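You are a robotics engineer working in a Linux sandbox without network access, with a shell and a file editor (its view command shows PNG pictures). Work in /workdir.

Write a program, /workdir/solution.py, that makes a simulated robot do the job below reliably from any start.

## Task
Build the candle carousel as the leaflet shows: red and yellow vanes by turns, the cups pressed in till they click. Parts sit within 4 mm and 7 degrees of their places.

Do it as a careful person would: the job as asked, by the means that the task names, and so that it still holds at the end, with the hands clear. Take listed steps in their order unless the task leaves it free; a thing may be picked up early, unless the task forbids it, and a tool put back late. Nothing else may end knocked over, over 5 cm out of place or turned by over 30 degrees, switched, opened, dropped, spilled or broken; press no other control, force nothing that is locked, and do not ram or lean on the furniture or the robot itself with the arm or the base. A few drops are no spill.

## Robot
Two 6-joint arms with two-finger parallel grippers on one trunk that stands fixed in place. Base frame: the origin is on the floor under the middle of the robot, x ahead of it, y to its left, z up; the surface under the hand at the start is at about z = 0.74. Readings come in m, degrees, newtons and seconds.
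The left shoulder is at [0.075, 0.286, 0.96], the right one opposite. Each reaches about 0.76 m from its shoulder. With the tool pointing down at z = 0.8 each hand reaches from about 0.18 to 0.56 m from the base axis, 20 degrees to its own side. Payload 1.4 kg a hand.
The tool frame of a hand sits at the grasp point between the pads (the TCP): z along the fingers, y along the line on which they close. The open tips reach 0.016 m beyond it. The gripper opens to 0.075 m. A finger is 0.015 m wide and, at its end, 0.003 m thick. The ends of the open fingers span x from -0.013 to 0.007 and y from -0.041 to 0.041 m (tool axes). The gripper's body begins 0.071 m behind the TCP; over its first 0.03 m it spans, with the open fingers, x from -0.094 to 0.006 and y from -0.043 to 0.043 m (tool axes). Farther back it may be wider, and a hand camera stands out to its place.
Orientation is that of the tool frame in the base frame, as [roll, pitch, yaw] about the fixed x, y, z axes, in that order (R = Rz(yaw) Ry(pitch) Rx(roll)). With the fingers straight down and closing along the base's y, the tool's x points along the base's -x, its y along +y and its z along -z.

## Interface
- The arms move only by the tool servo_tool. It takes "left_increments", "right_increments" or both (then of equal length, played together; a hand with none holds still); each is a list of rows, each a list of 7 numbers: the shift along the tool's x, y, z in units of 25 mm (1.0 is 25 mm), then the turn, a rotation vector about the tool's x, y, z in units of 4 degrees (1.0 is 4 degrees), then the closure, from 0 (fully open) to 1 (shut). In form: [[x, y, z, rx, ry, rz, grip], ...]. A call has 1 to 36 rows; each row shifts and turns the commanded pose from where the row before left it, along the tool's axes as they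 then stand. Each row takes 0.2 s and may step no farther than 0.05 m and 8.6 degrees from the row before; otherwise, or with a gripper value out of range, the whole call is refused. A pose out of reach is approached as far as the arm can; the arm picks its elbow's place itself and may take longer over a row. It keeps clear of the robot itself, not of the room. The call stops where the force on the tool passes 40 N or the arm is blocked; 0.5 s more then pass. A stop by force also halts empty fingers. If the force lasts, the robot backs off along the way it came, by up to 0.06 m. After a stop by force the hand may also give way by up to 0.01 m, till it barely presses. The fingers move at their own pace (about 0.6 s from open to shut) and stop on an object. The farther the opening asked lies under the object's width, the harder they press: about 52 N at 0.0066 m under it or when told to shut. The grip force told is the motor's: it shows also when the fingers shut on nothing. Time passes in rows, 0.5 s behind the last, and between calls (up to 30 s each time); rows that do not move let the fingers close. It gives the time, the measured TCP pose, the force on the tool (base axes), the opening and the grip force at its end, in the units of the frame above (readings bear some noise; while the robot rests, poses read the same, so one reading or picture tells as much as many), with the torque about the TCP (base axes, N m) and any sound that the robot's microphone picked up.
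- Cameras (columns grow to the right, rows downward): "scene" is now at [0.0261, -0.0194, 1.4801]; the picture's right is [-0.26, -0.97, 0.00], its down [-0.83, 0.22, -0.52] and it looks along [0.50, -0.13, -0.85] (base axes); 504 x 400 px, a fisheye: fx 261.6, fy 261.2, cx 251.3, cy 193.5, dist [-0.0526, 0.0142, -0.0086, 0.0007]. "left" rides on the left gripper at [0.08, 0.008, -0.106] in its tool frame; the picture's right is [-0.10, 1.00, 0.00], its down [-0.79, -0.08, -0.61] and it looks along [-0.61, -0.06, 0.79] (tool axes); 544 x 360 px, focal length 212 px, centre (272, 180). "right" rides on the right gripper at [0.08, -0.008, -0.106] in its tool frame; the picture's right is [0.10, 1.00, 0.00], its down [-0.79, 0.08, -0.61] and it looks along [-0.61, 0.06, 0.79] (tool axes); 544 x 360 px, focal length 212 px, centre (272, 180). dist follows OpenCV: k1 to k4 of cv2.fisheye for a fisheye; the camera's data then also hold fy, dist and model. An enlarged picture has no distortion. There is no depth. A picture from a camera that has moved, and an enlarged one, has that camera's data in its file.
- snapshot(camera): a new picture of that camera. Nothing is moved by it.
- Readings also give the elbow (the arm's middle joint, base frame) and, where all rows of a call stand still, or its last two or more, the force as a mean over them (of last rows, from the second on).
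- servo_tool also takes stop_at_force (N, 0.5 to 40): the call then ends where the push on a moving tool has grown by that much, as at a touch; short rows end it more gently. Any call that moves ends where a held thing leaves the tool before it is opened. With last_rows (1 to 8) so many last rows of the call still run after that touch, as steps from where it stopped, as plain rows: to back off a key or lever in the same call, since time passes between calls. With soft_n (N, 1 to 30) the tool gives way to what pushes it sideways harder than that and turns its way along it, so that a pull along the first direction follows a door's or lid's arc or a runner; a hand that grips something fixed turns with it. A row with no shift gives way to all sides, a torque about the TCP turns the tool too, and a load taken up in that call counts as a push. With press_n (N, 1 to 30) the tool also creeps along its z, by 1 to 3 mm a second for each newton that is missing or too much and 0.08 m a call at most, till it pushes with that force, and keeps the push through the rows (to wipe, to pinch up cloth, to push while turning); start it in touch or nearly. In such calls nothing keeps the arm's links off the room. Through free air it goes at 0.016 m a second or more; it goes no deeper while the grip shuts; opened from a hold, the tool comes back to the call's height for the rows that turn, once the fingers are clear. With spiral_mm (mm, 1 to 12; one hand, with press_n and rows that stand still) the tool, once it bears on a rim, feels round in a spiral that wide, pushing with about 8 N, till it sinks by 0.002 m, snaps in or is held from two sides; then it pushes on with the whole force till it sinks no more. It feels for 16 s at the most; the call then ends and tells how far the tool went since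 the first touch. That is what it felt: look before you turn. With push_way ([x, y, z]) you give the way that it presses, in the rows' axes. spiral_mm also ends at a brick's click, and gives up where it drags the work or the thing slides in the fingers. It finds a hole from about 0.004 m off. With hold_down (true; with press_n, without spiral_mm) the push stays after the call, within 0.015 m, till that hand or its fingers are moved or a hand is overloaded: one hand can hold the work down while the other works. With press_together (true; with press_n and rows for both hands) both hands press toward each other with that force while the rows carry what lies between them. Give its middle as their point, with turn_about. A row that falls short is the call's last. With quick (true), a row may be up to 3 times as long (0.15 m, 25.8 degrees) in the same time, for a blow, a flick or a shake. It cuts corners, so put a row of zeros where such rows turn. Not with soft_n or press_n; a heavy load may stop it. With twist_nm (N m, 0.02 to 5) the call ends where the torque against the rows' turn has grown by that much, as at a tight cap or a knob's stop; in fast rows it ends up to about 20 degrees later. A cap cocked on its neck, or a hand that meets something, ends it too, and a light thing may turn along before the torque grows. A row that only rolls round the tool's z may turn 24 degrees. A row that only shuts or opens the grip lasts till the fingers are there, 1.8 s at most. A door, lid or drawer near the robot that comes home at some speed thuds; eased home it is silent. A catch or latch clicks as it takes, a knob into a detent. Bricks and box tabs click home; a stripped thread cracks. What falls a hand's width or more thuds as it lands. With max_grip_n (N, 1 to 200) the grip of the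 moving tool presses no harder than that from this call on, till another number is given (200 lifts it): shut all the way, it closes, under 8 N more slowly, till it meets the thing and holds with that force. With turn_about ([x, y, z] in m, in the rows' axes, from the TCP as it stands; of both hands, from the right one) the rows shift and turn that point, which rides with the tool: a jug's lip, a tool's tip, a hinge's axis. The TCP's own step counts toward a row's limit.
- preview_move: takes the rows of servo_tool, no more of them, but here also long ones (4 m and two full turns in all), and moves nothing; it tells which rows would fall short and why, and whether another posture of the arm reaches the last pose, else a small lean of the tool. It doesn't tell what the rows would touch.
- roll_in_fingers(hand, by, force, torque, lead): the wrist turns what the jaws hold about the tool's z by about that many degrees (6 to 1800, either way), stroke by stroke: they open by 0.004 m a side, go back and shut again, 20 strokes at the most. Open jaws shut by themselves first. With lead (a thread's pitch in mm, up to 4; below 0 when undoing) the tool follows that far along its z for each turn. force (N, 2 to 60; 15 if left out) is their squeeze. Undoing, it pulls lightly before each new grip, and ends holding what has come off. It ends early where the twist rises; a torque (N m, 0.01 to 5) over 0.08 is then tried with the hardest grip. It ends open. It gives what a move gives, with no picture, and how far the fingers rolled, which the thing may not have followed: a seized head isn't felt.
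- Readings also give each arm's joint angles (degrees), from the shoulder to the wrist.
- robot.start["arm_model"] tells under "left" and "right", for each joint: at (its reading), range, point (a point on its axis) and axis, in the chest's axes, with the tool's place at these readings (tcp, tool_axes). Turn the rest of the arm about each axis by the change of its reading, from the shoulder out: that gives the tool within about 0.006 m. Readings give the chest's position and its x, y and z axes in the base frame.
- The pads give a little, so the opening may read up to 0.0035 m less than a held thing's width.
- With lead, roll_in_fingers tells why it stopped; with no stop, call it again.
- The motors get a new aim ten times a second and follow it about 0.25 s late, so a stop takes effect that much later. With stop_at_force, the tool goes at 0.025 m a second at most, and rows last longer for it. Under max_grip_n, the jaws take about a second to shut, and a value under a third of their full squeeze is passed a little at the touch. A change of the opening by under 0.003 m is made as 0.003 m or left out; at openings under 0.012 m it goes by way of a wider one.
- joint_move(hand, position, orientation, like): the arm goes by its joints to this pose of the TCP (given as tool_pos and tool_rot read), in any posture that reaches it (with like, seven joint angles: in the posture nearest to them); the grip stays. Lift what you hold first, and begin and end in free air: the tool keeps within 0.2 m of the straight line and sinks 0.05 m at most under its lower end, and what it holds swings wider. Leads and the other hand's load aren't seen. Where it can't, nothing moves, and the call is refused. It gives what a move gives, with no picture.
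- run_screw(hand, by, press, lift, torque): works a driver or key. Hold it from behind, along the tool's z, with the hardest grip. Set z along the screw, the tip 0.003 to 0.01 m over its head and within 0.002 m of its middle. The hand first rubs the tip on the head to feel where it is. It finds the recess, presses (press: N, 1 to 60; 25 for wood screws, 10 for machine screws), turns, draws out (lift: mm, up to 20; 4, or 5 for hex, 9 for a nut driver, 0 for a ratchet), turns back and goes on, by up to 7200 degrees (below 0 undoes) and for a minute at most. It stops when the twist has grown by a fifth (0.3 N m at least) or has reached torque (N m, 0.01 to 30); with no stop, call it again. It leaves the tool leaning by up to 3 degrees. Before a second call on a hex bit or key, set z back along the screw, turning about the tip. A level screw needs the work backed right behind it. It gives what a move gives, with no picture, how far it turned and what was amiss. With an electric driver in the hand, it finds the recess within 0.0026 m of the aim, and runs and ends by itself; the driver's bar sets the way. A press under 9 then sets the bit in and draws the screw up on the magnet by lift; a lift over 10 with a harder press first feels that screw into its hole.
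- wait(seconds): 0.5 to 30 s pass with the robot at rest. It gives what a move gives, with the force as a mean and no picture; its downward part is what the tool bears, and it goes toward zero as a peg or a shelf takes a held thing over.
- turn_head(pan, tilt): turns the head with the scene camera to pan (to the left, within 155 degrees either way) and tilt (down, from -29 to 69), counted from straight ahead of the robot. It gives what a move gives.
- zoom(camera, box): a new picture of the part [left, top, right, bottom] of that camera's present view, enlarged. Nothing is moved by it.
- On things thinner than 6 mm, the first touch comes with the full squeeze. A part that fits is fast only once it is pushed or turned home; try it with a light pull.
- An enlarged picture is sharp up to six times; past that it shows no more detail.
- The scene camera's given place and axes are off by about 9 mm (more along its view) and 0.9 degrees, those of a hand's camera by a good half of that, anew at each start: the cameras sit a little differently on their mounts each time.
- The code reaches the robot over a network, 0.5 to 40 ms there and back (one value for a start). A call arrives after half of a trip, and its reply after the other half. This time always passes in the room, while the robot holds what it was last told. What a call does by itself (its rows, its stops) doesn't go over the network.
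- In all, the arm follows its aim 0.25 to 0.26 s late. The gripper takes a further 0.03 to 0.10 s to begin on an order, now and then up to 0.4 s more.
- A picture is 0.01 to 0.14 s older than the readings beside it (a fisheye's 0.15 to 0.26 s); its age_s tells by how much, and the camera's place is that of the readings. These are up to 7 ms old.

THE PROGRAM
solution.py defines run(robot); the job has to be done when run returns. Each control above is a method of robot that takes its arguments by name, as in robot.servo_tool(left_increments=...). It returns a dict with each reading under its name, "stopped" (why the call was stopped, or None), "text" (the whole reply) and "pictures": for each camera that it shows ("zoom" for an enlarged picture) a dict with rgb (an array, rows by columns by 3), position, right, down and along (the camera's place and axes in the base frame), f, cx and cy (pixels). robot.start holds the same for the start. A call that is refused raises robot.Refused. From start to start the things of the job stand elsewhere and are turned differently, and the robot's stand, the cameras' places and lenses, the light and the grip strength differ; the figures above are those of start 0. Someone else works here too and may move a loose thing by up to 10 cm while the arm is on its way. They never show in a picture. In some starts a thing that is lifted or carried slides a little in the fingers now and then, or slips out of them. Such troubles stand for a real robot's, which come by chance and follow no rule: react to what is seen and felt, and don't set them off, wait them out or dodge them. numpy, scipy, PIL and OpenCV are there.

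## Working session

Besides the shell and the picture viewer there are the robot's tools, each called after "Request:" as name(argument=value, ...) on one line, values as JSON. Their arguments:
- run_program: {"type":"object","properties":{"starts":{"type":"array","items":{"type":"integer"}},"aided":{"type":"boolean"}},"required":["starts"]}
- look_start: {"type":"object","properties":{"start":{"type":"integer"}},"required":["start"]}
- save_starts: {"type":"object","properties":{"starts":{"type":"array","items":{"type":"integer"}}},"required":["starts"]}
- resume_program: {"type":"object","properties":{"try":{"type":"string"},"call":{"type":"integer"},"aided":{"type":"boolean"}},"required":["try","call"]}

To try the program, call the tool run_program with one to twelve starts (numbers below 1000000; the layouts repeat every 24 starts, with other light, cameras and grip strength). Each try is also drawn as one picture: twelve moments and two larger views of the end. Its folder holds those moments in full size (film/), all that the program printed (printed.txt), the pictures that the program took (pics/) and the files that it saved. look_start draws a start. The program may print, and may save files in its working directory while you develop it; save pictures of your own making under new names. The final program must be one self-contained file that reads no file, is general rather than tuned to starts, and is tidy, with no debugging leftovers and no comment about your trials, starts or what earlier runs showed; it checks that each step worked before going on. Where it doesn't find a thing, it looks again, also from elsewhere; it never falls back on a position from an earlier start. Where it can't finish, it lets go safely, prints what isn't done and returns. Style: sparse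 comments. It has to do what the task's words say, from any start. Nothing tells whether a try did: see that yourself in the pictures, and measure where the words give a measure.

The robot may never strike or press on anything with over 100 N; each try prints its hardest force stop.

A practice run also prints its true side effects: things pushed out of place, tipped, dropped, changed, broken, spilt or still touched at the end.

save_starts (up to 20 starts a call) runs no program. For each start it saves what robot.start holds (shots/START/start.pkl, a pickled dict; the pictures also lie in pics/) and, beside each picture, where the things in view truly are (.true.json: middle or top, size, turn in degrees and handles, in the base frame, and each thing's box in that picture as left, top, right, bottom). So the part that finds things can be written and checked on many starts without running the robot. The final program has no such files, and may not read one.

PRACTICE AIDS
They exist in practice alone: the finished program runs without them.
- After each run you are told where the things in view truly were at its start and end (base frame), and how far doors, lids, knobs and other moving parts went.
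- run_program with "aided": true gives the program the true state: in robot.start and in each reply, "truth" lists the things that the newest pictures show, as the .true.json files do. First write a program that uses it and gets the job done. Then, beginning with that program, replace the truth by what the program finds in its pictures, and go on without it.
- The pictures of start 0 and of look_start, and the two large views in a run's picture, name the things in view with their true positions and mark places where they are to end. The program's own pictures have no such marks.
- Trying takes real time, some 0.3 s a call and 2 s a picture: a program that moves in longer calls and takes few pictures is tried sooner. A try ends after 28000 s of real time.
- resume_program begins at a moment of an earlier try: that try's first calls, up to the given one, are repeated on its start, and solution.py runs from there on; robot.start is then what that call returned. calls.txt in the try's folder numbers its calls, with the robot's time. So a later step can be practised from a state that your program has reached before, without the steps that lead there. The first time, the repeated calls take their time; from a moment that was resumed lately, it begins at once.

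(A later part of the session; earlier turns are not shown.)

```bash
cd /workdir; cat src/f_motion.py src/g_cell.py
```

```text
# ---------------------------------------------------------------- moving an arm

class Trouble(Exception):
    """A step didn't work; the message says which."""


def between(A, B, t):
    return nudge(A, gap(B, A) * t)


def leaning(yaw, lean, roll=0.0):
    """The tool pointing down, leant toward `yaw` with its camera beneath, then rolled about the fingers."""
    return turn("z", yaw) @ turn("y", -lean) @ frame(R=np.diag([-1.0, 1, -1])) @ turn("z", roll)


class Arm:
    SWEEP = np.radians([0.55, 0.55, 0.45, 0.28, 0.2, 0.13])
    SWIVEL_PLAY = 0.14
    FRICTION = np.array([0.34, 0.75, 0.5, 0.45, 0.4, 0.25])
    STIFFNESS = np.radians([80, 80, 80, 10, 10, 10])

    def __init__(self, cell, hand):
        self.cell, self.hand, self.side = cell, hand, 1 if hand == "left" else -1
        start = cell.reply
        self.model = ArmModel(start["arm_model"][hand], frame(start["chest position"], np.array(start["chest axes"]).T))
        self.model.limits[0] = sorted(self.side * np.array([-80, 100]))
        self.model.limits[2, 0] = -68
        self.aim = self.reading = tool_reading(start, hand)
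        self.q = self.model.angles(self.reading)
        self.rest = np.array([62.0 * self.side, -12, 0, -20, 0, 0])
        self.opening = self.asked = FULL_OPENING
        self.view = lens_of(start["pictures"][hand])
        self.mount = self.told_mount = inv(self.reading) @ camera_pose(self.view)
        self.gains = np.ones(3)
        self.load = self.hold = self.width = None
        self.sag, self.aim_lost = np.zeros(6), False

    def read(self, reply):
        self.reading = tool_reading(reply, self.hand)
        self.opening, self.squeeze = reply[self.hand + "_opening"], reply[self.hand + "_grip_force"]
        self.force = np.array(reply[self.hand + "_contact_force"])
        q = self.model.angles(self.reading)
        if np.isfinite(q).all():
            q[0] = np.clip(self.q[0], q[0] - self.SWIVEL_PLAY, q[0] + self.SWIVEL_PLAY)
            self.q = q
        if self.load:
            self.load.pose = self.pose() @ self.hold

    def pose(self):
        return self.model.true_pose(self.q)

    def camera(self):
        return self.pose() @ self.mount

    def balls(self, q, opening, load=None, flare=0.0):
        """Centres and radii of the balls that fill the arm, and those of a load given as (shape, hold).
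        `flare` makes room for the hand to lean by so many radians about the TCP."""
        frames, (hand, radii) = self.model.frames(q), hand_balls(opening, self.hand)
        radii = radii + flare * np.maximum(-hand.reshape(-1, len(radii), 3)[0, :, 2], 0)
        sets = [(frames[i], b[:, :3], b[:, 3]) for i, b in LINK_BALLS.items()] + [(frames[-1], hand, radii)]
        if load:
            skin = apply(load[1], load[0].skin(max(0.006, load[0].radius / 8)))
            sets.append((frames[-1], skin, np.zeros(len(skin))))
        return np.concatenate([carry(T, P) for T, P, _ in sets], -2), np.concatenate([r for _, _, r in sets])

    def carried(self):
        return (self.load.shape, self.hold) if self.load else None

    def clearance(self, q, opening, load=None, skip=(), mate=True, flare=0.0):
        centres, radii = self.balls(np.atleast_2d(q), opening, load, flare)
        things = [t for t in self.cell.things if t is not self.load and t not in skip]
        least = clearance(centres, radii, things)
        own = len(LINK_BALLS[1]) + 3
        body = (body_distance(centres[:, own:] - self.model.errors[6:9] * MM) - radii[own:]).min(1)
        least = np.minimum(least, np.where(body < 0, body, FAR))
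        if mate:
            other = self.cell.other(self)
            least = np.minimum(least, ball_gaps(centres, radii, *other.balls(other.q, other.opening)) - 0.01)
        return least

    def sweep(self, step):
        return np.linalg.norm(step * self.SWEEP, axis=-1)

    def rows(self, poses, pace):
        rows = []
        for T in poses:
            start, step = self.aim, gap(T, self.aim)
            n = int(max(np.linalg.norm(step[:3]) / pace, np.linalg.norm(step[3:]) / 0.145)) + 1
            for i in range(n):
                before, self.aim = self.aim, T if i == n - 1 else between(start, T, (i + 1) / n)
                step = inv(before) @ self.aim
                rows.append([*(step[:3, 3] / 0.025), *(np.degrees(log_rot(step[:3, :3])) / 4), 1 - self.asked / FULL_OPENING])
        return np.array(rows).tolist()

    def play(self, joints, pace=0.048, **options):
        """Commands these joint angles in turn; tells why the arm stopped short, if it did."""
        poses = self.model.pose(np.clip(joints, *self.model.limits.T)) if len(joints) else [self.aim]
        rows = self.rows(poses, pace)
        for i in range(0, len(rows), 36):
            reply = self.cell.call("servo_tool", **{self.hand + "_increments": rows[i:i + 36]}, **options)
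            if reply["stopped"] or "out of reach" in reply["text"]:
                self.aim, self.aim_lost = self.reading, True
                return reply["stopped"] or "out of reach"
        return None

    def follow(self, legs, force=None):
        """Takes the joints along each leg; the command leads them by their sag and, the way they go, by their friction.
        In touch, `force` is what the load's foot is to push with besides."""
        senses = [np.clip((leg[-1] - leg[0]) / 0.2, -1, 1) for leg in legs]
        sag = self.sag if force is None else self.sag + self.give(force)
        joints = [leg[1:] + sag + 0.8 * self.FRICTION * sense for leg, sense in zip(legs, senses)]
        taken_up = sag + 0.6 * self.FRICTION * senses[0]
        if (np.abs(taken_up - self.lead()) > self.FRICTION).any():
            joints.insert(0, [self.q + taken_up])
        why = self.play(np.vstack(joints))
        lead, moved = self.lead(), self.q - legs[-1][0]
        if not why and force is None and self.push() < 3.5:
            self.sag += 0.25 * (np.abs(moved) > 0.2) * (lead - 0.8 * self.FRICTION * np.sign(moved) - self.sag)
            self.sag = np.clip(self.sag, lead - self.FRICTION, lead + self.FRICTION)
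        return why

    def give(self, force):
        """By how many degrees the joints give when the load's foot pushes with that force."""
        return self.model.jacobian(self.q, self.load.pose[:3, 3])[:3].T @ force / self.STIFFNESS

    def lead(self):
        return np.nan_to_num(self.model.angles(self.aim) - self.q)

    def push(self):
        return float(np.linalg.norm(self.force))

    def regain_aim(self):
        """After a stop the command is known only roughly; a move by the joints to where the arm is sets it afresh."""
        reply, hand = self.cell.reply, self.hand
        try:
            self.cell.call("joint_move", hand=hand, position=reply[hand + "_tool_pos"], orientation=reply[hand + "_tool_rot"],
                           like=reply[hand + "_joint angles"])
        except self.cell.robot.Refused:
            return
        self.aim, self.sag, self.aim_lost = tool_reading(reply, hand), np.zeros(6), False

    def plan(self, goal, margin, skip=()):
        opening, load = max(self.opening, self.asked * (not self.load)), self.carried()

        def room(q):
            return self.clearance(q, opening, load, skip)

        ends = np.array([self.q, goal])
        at_ends = room(ends)

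        def clear_between(a, b):
            q = np.linspace(a, b, int(self.sweep(b - a) / 0.012) + 2)
            need = (at_ends - 0.002 + 0.12 * self.sweep(q[:, None] - ends)).min(1)
            return bool((room(q) >= np.minimum(need, margin)).all())

        if clear_between(*ends):
            return ends
        for count in (30, 120):
            t = np.clip(self.cell.random.uniform(-0.4, 1.4, (8 * count, 1)), 0, 1)
            nodes = ends[0] * (1 - t) + ends[1] * t
            nodes += (self.cell.random.normal(size=nodes.shape) * [14, 16, 16, 22, 20, 20] + [0, -14, 0, 0, 0, 0]) \
                * self.cell.random.uniform(0.2, 1.6, t.shape)
            nodes = nodes[self.model.room(nodes) > 4][:3 * count]
            way = route(*ends, nodes[room(nodes) > margin + 0.005][:count], clear_between, self.sweep)
            if way is not None:
                return way
        return None

    def travel(self, goal, margin=0.022, skip=()):
        """Goes to the joint angles along a way that is clear."""
        if self.aim_lost and self.clearance(self.q, self.opening, self.carried())[0] > 0.008:
            self.regain_aim()
        way = self.plan(goal, margin, skip)
        if way is None:
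            way = self.plan(goal, margin / 2, skip)
        if way is None:
            raise Trouble(f"no clear way for the {self.hand} arm")
        legs = []
        for a, b in zip(way, way[1:]):
            T = self.model.pose(np.linspace(a, b, 200))
            shifts = np.linalg.norm(np.diff(T[:, :3, 3], axis=0), axis=1)
            turned = np.linalg.norm(np.diff(T[:, :3, :3], axis=0), axis=(1, 2)) / np.sqrt(2)
            done = np.concatenate([[0], np.cumsum(np.maximum(shifts / 0.042, np.degrees(turned) / 7.6))])
            marks = np.interp(np.linspace(0, done[-1], int(done[-1]) + 2), done, np.linspace(0, 1, 200))
            legs.append(a + np.append(marks, [1.0] * (len(legs) < len(way) - 2))[:, None] * (b - a))
        why = self.follow(legs)
        if why:
            raise Trouble(f"the {self.hand} arm was stopped on its way ({why})")

    def ease(self):
        """Takes the push off whatever the hand bears on."""
        for _ in range(3):
            if self.push() > 3.5:
                self.play([self.q + self.sag], 0.03)

    def leg(self, T, point, start=None):
        """Joint angles along which a point of the tool goes straight to where it is at the true pose T."""
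        now = (self.pose() if start is None else start) @ frame(point)
        left = gap(T @ frame(point), now)
        left[3:] *= np.linalg.norm(left[3:]) > np.radians(0.8)
        n = int(max(np.linalg.norm(left[:3]) / 0.008, np.linalg.norm(left[3:]) / 0.06)) + 3 - (start is not None)
        leg = self.model.joints_for(np.array([nudge(now, left * i / n) for i in range(n + 1)]) @ frame(-point))
        if self.model.room(leg).min() < -1:
            raise Trouble(f"the {self.hand} hand doesn't reach that far")
        return leg + self.q - self.model.joints_for(self.pose())

    def step(self, T, point=np.zeros(3), force=None, limit=8.0):
        why = self.follow([self.leg(T, point)], force)
        if why or self.push() > limit:
            self.ease()
            raise Trouble(f"the {self.hand} hand was stopped ({why or 'it met something'})")

    def reach(self, T, tolerance, axes=np.eye(3), tries=6, point=np.zeros(3)):
        """Closes in on the true pose T till a point of the tool is within so many mm along the axes."""
        for i in range(tries + 1):
            left = gap(T @ frame(point), self.pose() @ frame(point))
            if (np.abs(left[:3] @ axes) / MM < tolerance).all() and np.linalg.norm(left[3:]) < np.radians(1.2):
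                return True
            if i < tries:
                self.step(T, point)
        return False

    def glide(self, T, stride=0.02):
        """Goes straight to the true pose T, setting itself right after each stride."""
        start = self.pose()
        n = int(np.linalg.norm(T[:3, 3] - start[:3, 3]) / stride) + 1
        for i in range(n):
            self.step(between(start, T, (i + 1) / n))

    def picture(self, points):
        """An enlarged picture from the hand that holds these points."""
        P, view = apply(inv(self.camera()), points), self.view
        pixels = P[:, :2] / np.maximum(P[:, 2:], 0.02) * view["f"] + [view["cx"], view["cy"]]
        return Picture(self.cell.enlarge(self.hand, view, pixels), self.gains, self.reading @ self.told_mount)

    def screens(self):
        """What this arm hides from a camera."""
        centres, radii = self.balls(self.q, self.opening)
        big = radii > 0.0075
        return [Thing("fingers", fingers(self.opening, True), self.pose()),
                Thing("arm", Balls(centres[big], radii[big]), np.eye(4))]

    def set_opening(self, opening, **options):
        self.asked = float(np.clip(opening, 0, FULL_OPENING))
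        self.play([], **options)


def ball_gaps(centres, radii, others, other_radii):
    near = np.linalg.norm(others - np.clip(others, centres.min((0, 1)), centres.max((0, 1))), axis=1) < other_radii + 0.1
    least = np.full(len(centres), FAR + 0.01)
    if near.any():
        others, other_radii = others[near], other_radii[near]
        i, j = np.nonzero(((centres > others.min(0) - 0.15) & (centres < others.max(0) + 0.15)).all(-1))
        if len(i):
            np.minimum.at(least, i, (cdist(centres[i, j], others) - other_radii).min(1) - radii[j])
    return least


# ---------------------------------------------------------------- the robot and its head

def box_around(centre, half):
    return np.asarray(centre) + np.array(list(itertools.product((-1, 1), repeat=3))) * half


class Head:
    def __init__(self, cell):
        self.cell, self.gains = cell, np.ones(3)
        cell.call("turn_head", pan=0, tilt=56)
        self.view = lens_of(cell.robot.snapshot(camera="scene")["pictures"]["scene"])
        self.pose = camera_pose(self.view)

    def camera(self):
        return self.pose

    def picture(self, points):
        """An enlarged picture from the head that holds these points."""
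        P, view = apply(inv(self.pose), points), self.view
        off = np.hypot(P[:, 0], P[:, 1]) + 1e-9
        theta = np.arctan2(off, P[:, 2])
        bent = theta * (1 + sum(k * theta ** (2 * i + 2) for i, k in enumerate(view["dist"])))
        pixels = P[:, :2] * (bent / off)[:, None] * [view["f"], view["fy"]] + [view["cx"], view["cy"]]
        return Picture(self.cell.enlarge("scene", view, pixels), self.gains, camera_pose(view))


class Cell:
    def __init__(self, robot):
        self.robot, self.reply, self.things = robot, robot.start, []
        self.arms = [Arm(self, hand) for hand in HANDS]
        self.head = self.base = None
        self.random = np.random.default_rng(0)

    def call(self, control, **arguments):
        self.reply = getattr(self.robot, control)(**arguments)
        for arm in self.arms:
            arm.read(self.reply)
        return self.reply

    def enlarge(self, camera, view, pixels):
        size = view["size"]
        lo, hi = np.clip(pixels.min(0), 0, size), np.clip(pixels.max(0), 0, size)
        shape = np.ones(2) if camera == "scene" else size / size[0]
        half = shape * min(max(((hi - lo) / shape).max(), size[0] / 6), (size / shape).min()) / 2
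        middle = np.clip((lo + hi) / 2, half, size - half)
        box = np.clip([middle - half, middle + half], 0, size).ravel().tolist()
        return self.robot.zoom(camera=camera, box=box)["pictures"]["zoom"]

    def other(self, arm):
        return self.arms[arm is self.arms[0]]

    def named(self, name, state=None):
        return [t for t in self.things if t.name.endswith(name) and state in (None, t.state)]

    def children(self, parent):
        return [t for t in self.things if t.parent is parent]

    def forget(self, thing):
        for child in self.children(thing):
            self.forget(child)
        self.things.remove(thing)

    def settle(self, moved):
        """Brings holds, seats and all that rides on these things in line with their new poses."""
        for thing in moved:
            for arm in self.arms:
                if arm.load is thing:
                    arm.hold = inv(arm.pose()) @ thing.pose
            if thing.parent:
                thing.seat = inv(thing.parent.pose) @ thing.pose
            for child in self.children(thing):
                if child not in moved:
                    child.pose = thing.pose @ child.seat
                    self.settle([child])

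    def parked(self, arm):
        return arm.sweep(arm.rest - arm.q) < 0.03

    def park(self, arm):
        if not self.parked(arm):
            arm.travel(arm.rest)

    def screens(self, eye, point, radius, but=()):
        """The things and arms that may hide something within `radius` of the point."""
        ray, reach = unit(point - eye), np.linalg.norm(point - eye)
        found = []
        for t in self.things + [s for arm in self.arms for s in arm.screens()]:
            if t.name == "arm":
                found.append(t)
            elif t not in but and t.name != "leaflet":
                to = t.middle() - eye
                if np.linalg.norm(to - ray * np.clip(to @ ray, 0, reach)) < radius + t.shape.radius:
                    found.append(t)
        return found
```

```bash
cd /workdir; cat src/h_find.py
```

```text
# ---------------------------------------------------------------- finding things

class Plan:
    """Pictures from one place, laid onto the level of the boards' tops."""
    CELL, LEVEL, CORNER = 0.002, TABLE_Z + 0.02, np.array([0.18, -0.66])

    def __init__(self, pictures, camera, arms=()):
        x, y = np.meshgrid(np.arange(360), np.arange(660), indexing="ij")
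        self.points = np.dstack([np.dstack([x, y]) * self.CELL + self.CORNER, np.full(x.shape, self.LEVEL)])
        self.rgb, best = np.zeros(x.shape + (3,), np.float32), np.zeros(x.shape)
        for picture in pictures:
            P = apply(inv(camera @ picture.turned), self.points)
            u = picture.project(P)
            inside = np.minimum(u, picture.size - 1 - u).min(-1) * (P[..., 2] > 0)
            self.rgb[inside > best] = picture.sample(u)[inside > best]
            best = np.maximum(best, inside)
        self.pictures, self.eye, seen = pictures, camera[:3, 3], np.uint8(best > 0)
        for arm in arms:
            for centre, radius in zip(*arm.balls(arm.q, arm.opening, arm.carried())):
                if centre[2] < self.eye[2] - 0.05:
                    scale = (self.eye[2] - self.LEVEL) / (self.eye[2] - centre[2])
                    cv2.circle(seen, self.cells(centre[None])[0].tolist(), int((radius + 0.006) * scale / self.CELL), 0, -1)
        self.seen = seen > 0

    def cells(self, P):
        P = self.eye + (P - self.eye) * (self.LEVEL - self.eye[2]) / (P[:, 2:] - self.eye[2])
        return np.int32((P[:, :2] - self.CORNER) / self.CELL)[:, ::-1].copy()

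    def mask(self, paint):
        mask = (tint(paint, self.rgb) > 0.5) & self.seen
        return mask & (self.rgb.mean(-1) > {"wax": 125, "paper": 125, "wood": 112}.get(paint, 0))

    def cover(self, thing, pad=0.006):
        """Where the thing shows in the plan."""
        mask = np.zeros(self.seen.shape, np.uint8)
        for solid in thing.shape.solids:
            P = apply(thing.pose, solid.vertices)
            P = P[P[:, 2] < self.eye[2] - 0.02]
            if len(P):
                cv2.fillConvexPoly(mask, cv2.convexHull(self.cells(P)), 1)
        return cv2.dilate(mask, np.ones((2 * int(pad / self.CELL) + 1,) * 2, np.uint8)) > 0

    def match(self, mask, outline, yaws):
        """The pose on the table at which an outline best fits the mask."""
        small = cv2.resize(np.float32(mask), None, fx=0.5, fy=0.5, interpolation=cv2.INTER_AREA)
        half, best = int(np.linalg.norm(outline, axis=1).max() / self.CELL / 2) + 5, (-np.inf,)
        for yaw in yaws:
            inside = np.zeros((2 * half + 1,) * 2, np.uint8)
            corners = outline @ turn("z", yaw)[:2, :2].T / self.CELL / 2 + half
            cv2.fillConvexPoly(inside, np.int32(np.round(corners))[:, ::-1].copy(), 1)
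            band = cv2.dilate(inside, np.ones((7, 7), np.uint8)) - inside
            fit = cv2.filter2D(small, -1, np.float32(inside / inside.sum() - 0.6 * band / band.sum()))
            i, j = np.unravel_index(fit.argmax(), fit.shape)
            best = max(best, (fit[i, j], i, j, yaw))
        return frame([*self.points[2 * best[1], 2 * best[2], :2], TABLE_Z]) @ turn("z", best[3])

    def patches(self, mask, area):
        """Middle and long direction of each patch of at least that many mm2, the largest first."""
        mask = cv2.morphologyEx(np.uint8(mask), cv2.MORPH_OPEN, np.ones((2, 2), np.uint8))
        mask = cv2.morphologyEx(mask, cv2.MORPH_CLOSE, np.ones((5, 5), np.uint8))
        count, labels, stats, _ = cv2.connectedComponentsWithStats(mask)
        found = []
        for i in 1 + np.argsort(-stats[1:, 4]):
            if stats[i, 4] * (self.CELL / MM) ** 2 >= area:
                P = self.points[labels == i]
                found.append((P.mean(0), heading(np.linalg.eigh(np.cov(P[:, :2].T))[1][:, 1])))
        return found


def on_ray(eye, point, z):
    return eye + (point - eye) * (z - eye[2]) / (point[2] - eye[2])


def level_prior(mm, yaw, tilt=0.01, height=0.05):
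    return spread([mm, mm, height], [tilt, tilt, yaw])


def best_fit(picture, camera, shape, starts, screens=(), reach=0.008):
    """The best of the sights that begin at these guesses."""
    sights = [Sight(picture, camera, shape, guess, screens, 110) for guess in starts]
    scale = picture.f / np.linalg.norm(apply(starts[0].pose, shape.centre) - camera.pose[:3, 3])
    for s in sights:
        snap_to(s, int(np.clip(reach * scale, 4, 80)), s.body, level=s.body.known[2, 2] > 0.1 / MM ** 2)
        adjust([s], (int(np.clip(0.004 * scale, 5, 14)),))
    sights = sorted(sights, key=lambda s: -s.gain)[:4]
    for s in sights:
        s.count = 220
        adjust([s], (int(np.clip(0.003 * scale, 5, 10)), 5, 4))
    return max(sights, key=lambda s: s.gain)


def on_table(pose):
    return frame([*pose[:2, 3], TABLE_Z]) @ turn("z", heading(pose[:, 0]))


def tile_of(cell, plan, point):
    return min(plan.pictures, key=lambda p: np.linalg.norm(p.project(apply(inv(cell.head.pose @ p.turned), point)) - p.size / 2))


def find_flat(cell, plan, shape, others):
    """Seeks the base or a board where the others aren't; gives its pose, or None."""
    mask = plan.mask("wood")
    for thing in others:
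        mask &= ~plan.cover(thing)
    if shape is BASE:
        pose, yaws = plan.match(mask | plan.mask("green"), circle(0, 0, 0.122), [0]), range(0, 120, 15)
    else:
        pose, yaws = plan.match(mask, shape.solids[0].polygon, range(-90, 90, 3)), (0, 180)
    starts = [Guess(pose @ turn("z", yaw), level_prior(10, 12, 0.7, 5)) for yaw in yaws]
    sight = best_fit(tile_of(cell, plan, pose[:3, 3]), Guess(cell.head.pose), shape, starts)
    return on_table(sight.body.pose) if sight.score > 0.45 else None


def find_scenery(cell, pictures):
    """Sets the colours right and finds the base, the boards and the leaflet; they also show how the head sits."""
    head, found = cell.head, []

    def balance(gains):
        head.gains = head.gains * gains
        for p in pictures:
            p.rgb *= np.float32(gains)
        return Plan(pictures, head.pose)

    plan = Plan(pictures, head.pose)
    plan = balance(TABLE_RGB / np.median(plan.rgb[50:300, 60:600].reshape(-1, 3), 0))
    middle = plan.match(plan.mask("wood"), circle(0, 0, 0.122), [0])[:3, 3]
    plan = balance(WOOD_RGB / np.median(plan.rgb[np.linalg.norm(plan.points - middle, axis=2) < 0.1], 0))
    for shape in (BASE, *BOARDS):
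        pose = find_flat(cell, plan, shape, found)
        if pose is not None:
            found.append(Thing("base" if shape is BASE else "board", shape, pose, "scenery"))
        elif shape is BASE:
            raise Trouble("the base isn't in view")
    camera = Guess(head.pose, spread([6, 6, 9], 0.7))
    sights = [Sight(tile_of(cell, plan, t.middle()), camera, t.shape, Guess(t.pose, level_prior(10, 3)), count=400) for t in found]
    adjust(sights, (6, 4, 4))
    head.pose, cell.base = camera.pose, found[0]
    for thing, sight in zip(found, sights):
        thing.pose = sight.body.pose
    cell.things += found + find_leaflet(Plan(pictures, head.pose))


def follow_boards(cell, plan):
    for board in cell.named("board"):
        sight = Sight(tile_of(cell, plan, board.middle()), Guess(cell.head.pose), board.shape, Guess(board.pose, level_prior(5, 2)),
                      cell.screens(plan.eye, board.middle(), board.shape.radius, [board]))
        adjust([sight], (6, 4))
        pose = sight.body.pose
        if sight.score < 0.45:
            pose = find_flat(cell, plan, board.shape, [t for t in cell.things if t.state == "scenery" and t is not board])
        if pose is not None and np.linalg.norm(gap(pose, board.pose) * [1, 1, 1, 0.1, 0.1, 0.1]) > 0.003:
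            note("board moved", sight.score, gap(pose, board.pose) * MD)  #D
            board.pose = pose


def find_leaflet(plan):
    paper = plan.mask("paper") & (plan.points[..., 0] > 0.55) & (np.abs(plan.points[..., 1]) < 0.6)
    count, labels, stats, _ = cv2.connectedComponentsWithStats(np.uint8(paper))
    if count < 2 or stats[1:, 4].max() < 2000:
        return []
    paper = cv2.morphologyEx(np.uint8(labels == 1 + stats[1:, 4].argmax()), cv2.MORPH_CLOSE, np.ones((9, 9), np.uint8))
    columns = np.nonzero(paper.any(0))[0]
    front = np.array([on_ray(plan.eye, p, TABLE_Z) for p in plan.points[paper.argmax(0)[columns], columns]])
    lines = [(p, unit(q - p)) for p, q in itertools.combinations(front[::8], 2)]
    on = max((np.abs(cross(front - p, way)[:, 2]) < 0.004 for p, way in lines), key=np.sum)
    a, b = front[on][[0, -1]]
    return [Thing("leaflet", LEAFLET, frame((a + b) / 2) @ turn("z", heading(b - a) - 90), "scenery", 0.002)]


def ground(cell, P):
    """How far these points are from the table and what lies flat on it."""
    supports = [t for t in cell.things if t.name in ("base", "board") or t.name == "turntable" and t.state == "set"]
    return np.min([P[..., 2] - TABLE_Z] + [t.shape.distance(apply(inv(t.pose), P)) for t in supports], 0)


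def lay(cell, shape, pose, eye):
    """The pose moved along the line of sight until the shape rests on something."""
    skin = apply(pose, shape.skin(0.004))
    ray = unit(skin.mean(0) - eye)
    t = (TABLE_Z - skin[:, 2].min()) / ray[2]
    if ground(cell, skin + t * ray).min() < -0.005:
        t += 0.045 / ray[2]
        for _ in range(8):
            t += ground(cell, skin + t * ray).min()
    return shift(*(t * ray)) @ pose


def guesses(cell, kind, eye, spot, direction):
    """The ways in which a thing of that kind could lie, with its patch of colour at the spot."""
    found = []
    for holder in cell.named("board"):
        for hole in BOARDS[holder.shape].get(kind.family, ()):
            seen = on_ray(eye, apply(holder.pose @ hole, kind.spot), spot[2])
            if np.linalg.norm(seen - spot) < 0.025:
                found.append(Guess(holder.pose @ hole, spread(1.8, 2.5), 0.12, holder))
    for i, (roll, pitch) in enumerate(kind.rests + kind.leanings):
        upright = roll in (0, 180) and kind.family != "vane"
        if kind.family == "vane":
            yaws = (direction, direction + 180)
        elif upright:
            yaws = np.arange(0, kind.period or 1, 15)
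        else:
            yaws = (direction + 90, direction - 90) if kind.family == "candle" else range(0, 360, 40)
        known, favour = spread([25, 25, 8], 18), 0.0
        if i < len(kind.rests):
            known, favour = (level_prior(20, 15, 0.5, 2), 0.08) if upright else (level_prior(20, 18, 2.5, 2), 0.04)
        for yaw in yaws:
            pose = frame(spot) @ turn("z", yaw) @ turn("y", pitch) @ turn("x", roll) @ frame(-kind.spot)
            found.append(Guess(lay(cell, kind.shape, pose, eye), known, favour))
    return found


def outline_points(centre, radius):
    return box_around(centre, 0.75 * radius + 0.012)


def explain(cell, picture, camera, kind, starts, eye, but=()):
    """The sight that best explains the picture; while that is poor, guesses are varied at random."""
    middle = apply(starts[0].pose, kind.shape.centre)
    screens = cell.screens(camera.pose[:3, 3], middle, kind.shape.radius + 0.02, but)
    sight = best_fit(picture, camera, kind.shape, starts, screens)
    for _ in range(3):
        if 0.25 < sight.score < (0.72 if kind.family == "vane" else 0.58):
            varied = []
            for i in range(36):
                pose = (starts[cell.random.integers(len(starts))].prior if i % 2 else sight.body.pose) @ frame(kind.spot)
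                pose = nudge(pose, cell.random.normal(size=6) * [0.005, 0.005, 0, 0.2, 0.2, 0.2]) @ frame(-kind.spot)
                varied.append(Guess(lay(cell, kind.shape, pose, eye), spread([25, 25, 8], 18)))
            sight = max(sight, best_fit(picture, camera, kind.shape, varied, screens, 0.012), key=lambda s: s.gain)
    return sight


def identify(cell, viewer, kind, spot, direction, pictures):
    """The thing of that kind that best explains the viewer's picture at the spot, and how well."""
    camera = Guess(viewer.camera())
    eye = camera.pose[:3, 3]
    starts = guesses(cell, kind, eye, spot, direction)
    region = outline_points(np.mean([apply(g.pose, kind.shape.centre) for g in starts[:2]], 0), kind.shape.radius)
    picture = next((p for p in pictures if p.holds(p.project(apply(inv(camera.pose @ p.turned), region))).all()), None)
    if picture is None:
        picture = viewer.picture(region)
        pictures.append(picture)
    sight = explain(cell, picture, camera, kind, starts, eye)
    thing = Thing(kind.name, kind.shape, sight.body.pose)
    thing.holder = sight.body.holder
    if not thing.holder:
        thing.pose = lay(cell, kind.shape, thing.pose, eye)
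    thing.sight = sight  #D
    return thing, sight.score + sight.body.favour


def search(cell, viewer, plan):
    """Looks for the parts whose places aren't known."""
    pictures = []
    table = (np.abs(plan.points[..., 1]) < 0.63) & (plan.points[..., 0] < 0.86)
    for name in ("turntable", "red vane", "pumpkin", "yellow vane", "candle", "cup", "hub"):
        kind = KINDS[name]
        missing = kind.count - len(cell.named(name))
        if not missing:
            continue
        mask = plan.mask(kind.paint) & table
        for thing in cell.things:
            if thing.name == "leaflet" or thing.kind and thing.kind.paint in RIVALS[kind.paint] or name == "hub":
                mask &= ~plan.cover(thing, 0.0 if thing.name == "leaflet" else 0.004)
        found = []
        for spot, direction in plan.patches(mask, kind.area)[:missing + 4]:
            if sum(score > 0.62 for _, score in found) < missing:
                found.append(identify(cell, viewer, kind, spot, direction, pictures))
        for thing, score in sorted(found, key=lambda f: -f[1]):
            apart = all(np.linalg.norm(t.middle() - thing.middle()) > 0.018 for t in cell.named(name))
            if score > 0.45 and apart and len(cell.named(name)) < kind.count:
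                cell.things.append(thing)


RIVALS = {"green": (), "red": ("red",), "orange": ("orange",), "yellow": ("yellow",), "wax": ("wax",), "wood": (),
          "brass": ("brass", "yellow", "orange", "green")}


def refit(cell, picture, thing, known, yaws=(0,)):
    """Fits a part of the carousel, with what is stuck in it, starting from each of the turns; gives the sights."""
    camera, tried = Guess(cell.head.camera()), []
    parts = [(thing, np.eye(4))] + [(t, t.seat) for t in cell.children(thing) if t.kind.count > 1]
    parts += [(t, seat @ t.seat) for part, seat in parts[1:] for t in cell.children(part)]
    for yaw in yaws:
        body = Guess(thing.pose @ turn("z", yaw), known)
        sights = []
        for part, seat in parts:
            screens = cell.screens(camera.pose[:3, 3], part.middle(), part.shape.radius, [p for p, _ in parts] if yaw else [part])
            sights.append(Sight(picture, camera, part.shape, body, screens, 300 if part is thing else 110, seat))
        if thing is cell.base:
            snap_to(sights[0], 40, body, level=True)
        adjust(sights, (9, 5, 4))
        tried.append(sights)
    best = max(tried, key=lambda sights: sum(s.gain for s in sights))
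    thing.pose = best[0].body.pose
    cell.settle([thing])
    return {part: sight for (part, _), sight in zip(parts, best)}


def follow_carousel(cell, plan):
    """Finds where the base now stands and how the turntable and the hub are turned; forgets parts that have left them."""
    base = cell.base

    def look():
        heights = (0, 0.24 if cell.named("hub", "set") else 0.1)
        return cell.head.picture(np.vstack([apply(base.pose, np.c_[circle(0, 0, 0.135), np.full(24, z)]) for z in heights]))

    for thing in cell.things:
        if thing.state == "set":
            thing.seat = thing.socket.seat @ turn("z", heading((inv(thing.socket.seat) @ thing.seat)[:, 0]))
    base.pose, picture = on_table(base.pose), look()
    cell.settle([base])
    sights = refit(cell, picture, base, level_prior(10, 4))
    if sights[base].score < 0.5:
        pose = find_flat(cell, plan, BASE, cell.named("board"))
        if pose is None:
            raise Trouble("the base isn't in view")
        base.pose = pose
        cell.settle([base])
        picture = look()
        sights = refit(cell, picture, base, level_prior(10, 6), range(0, 360, 15))
    for rotor in cell.named("turntable", "set") + cell.named("hub", "set"):
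        for yaws in (0, -10, 10, -20, 20), range(0, 360, 10):
            seen = refit(cell, picture, rotor, spread([1, 1, 0.5], [0.3, 0.3, 8]), yaws)
            if all(s.score > 0.4 for s in seen.values() if len(s.points) > 20):
                break
        sights.update(seen)
    note("carousel", np.array([s.score for s in sights.values()]), base.pose[:2, 3], [round(heading(t.pose[:, 0]), 1) for t in cell.things if t.name in ("base", "turntable", "hub") and t.state != "loose"], shot=sights.values())  #D
    for thing, sight in sights.items():
        if thing is not base and sight.score < 0.22 and len(sight.points) > 0.5 * sight.unscreened > 10:
            note("gone", thing.name, sight.score)  #D
            cell.forget(thing)


def review(cell):
    """With idle hands out of the way, looks over the table; loose things whose place looks different are sought anew."""
    for arm in cell.arms:
        if not arm.load:
            cell.park(arm)
    head = cell.head = cell.head or Head(cell)
    tiles = [head.picture(box_around([0.52, y, 0.76], [0.29, 0.24, 0])) for y in (0.4, 0, -0.4)]
    first = not cell.base
    if first:
        find_scenery(cell, tiles)
    plan = Plan(tiles, head.pose, [arm for arm in cell.arms if arm.load])
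    if not first:
        follow_boards(cell, plan)
        follow_carousel(cell, plan)
    look = cv2.blur(plan.rgb, (3, 3))
    for thing in cell.named("", "loose"):
        if thing.look and plan.seen[thing.look[0]].mean() > 0.95:
            if (np.abs(look[thing.look[0]] - thing.look[1]).max(-1) > 22).mean() > 0.12:
                note("changed", thing.name)  #D
                cell.forget(thing)
    search(cell, head, plan)
    for thing in cell.named("", "loose"):
        patch = np.nonzero(plan.cover(thing, 0.002))
        if len(patch[0]) and plan.seen[patch].mean() > 0.95:
            thing.look = patch, look[patch]
```

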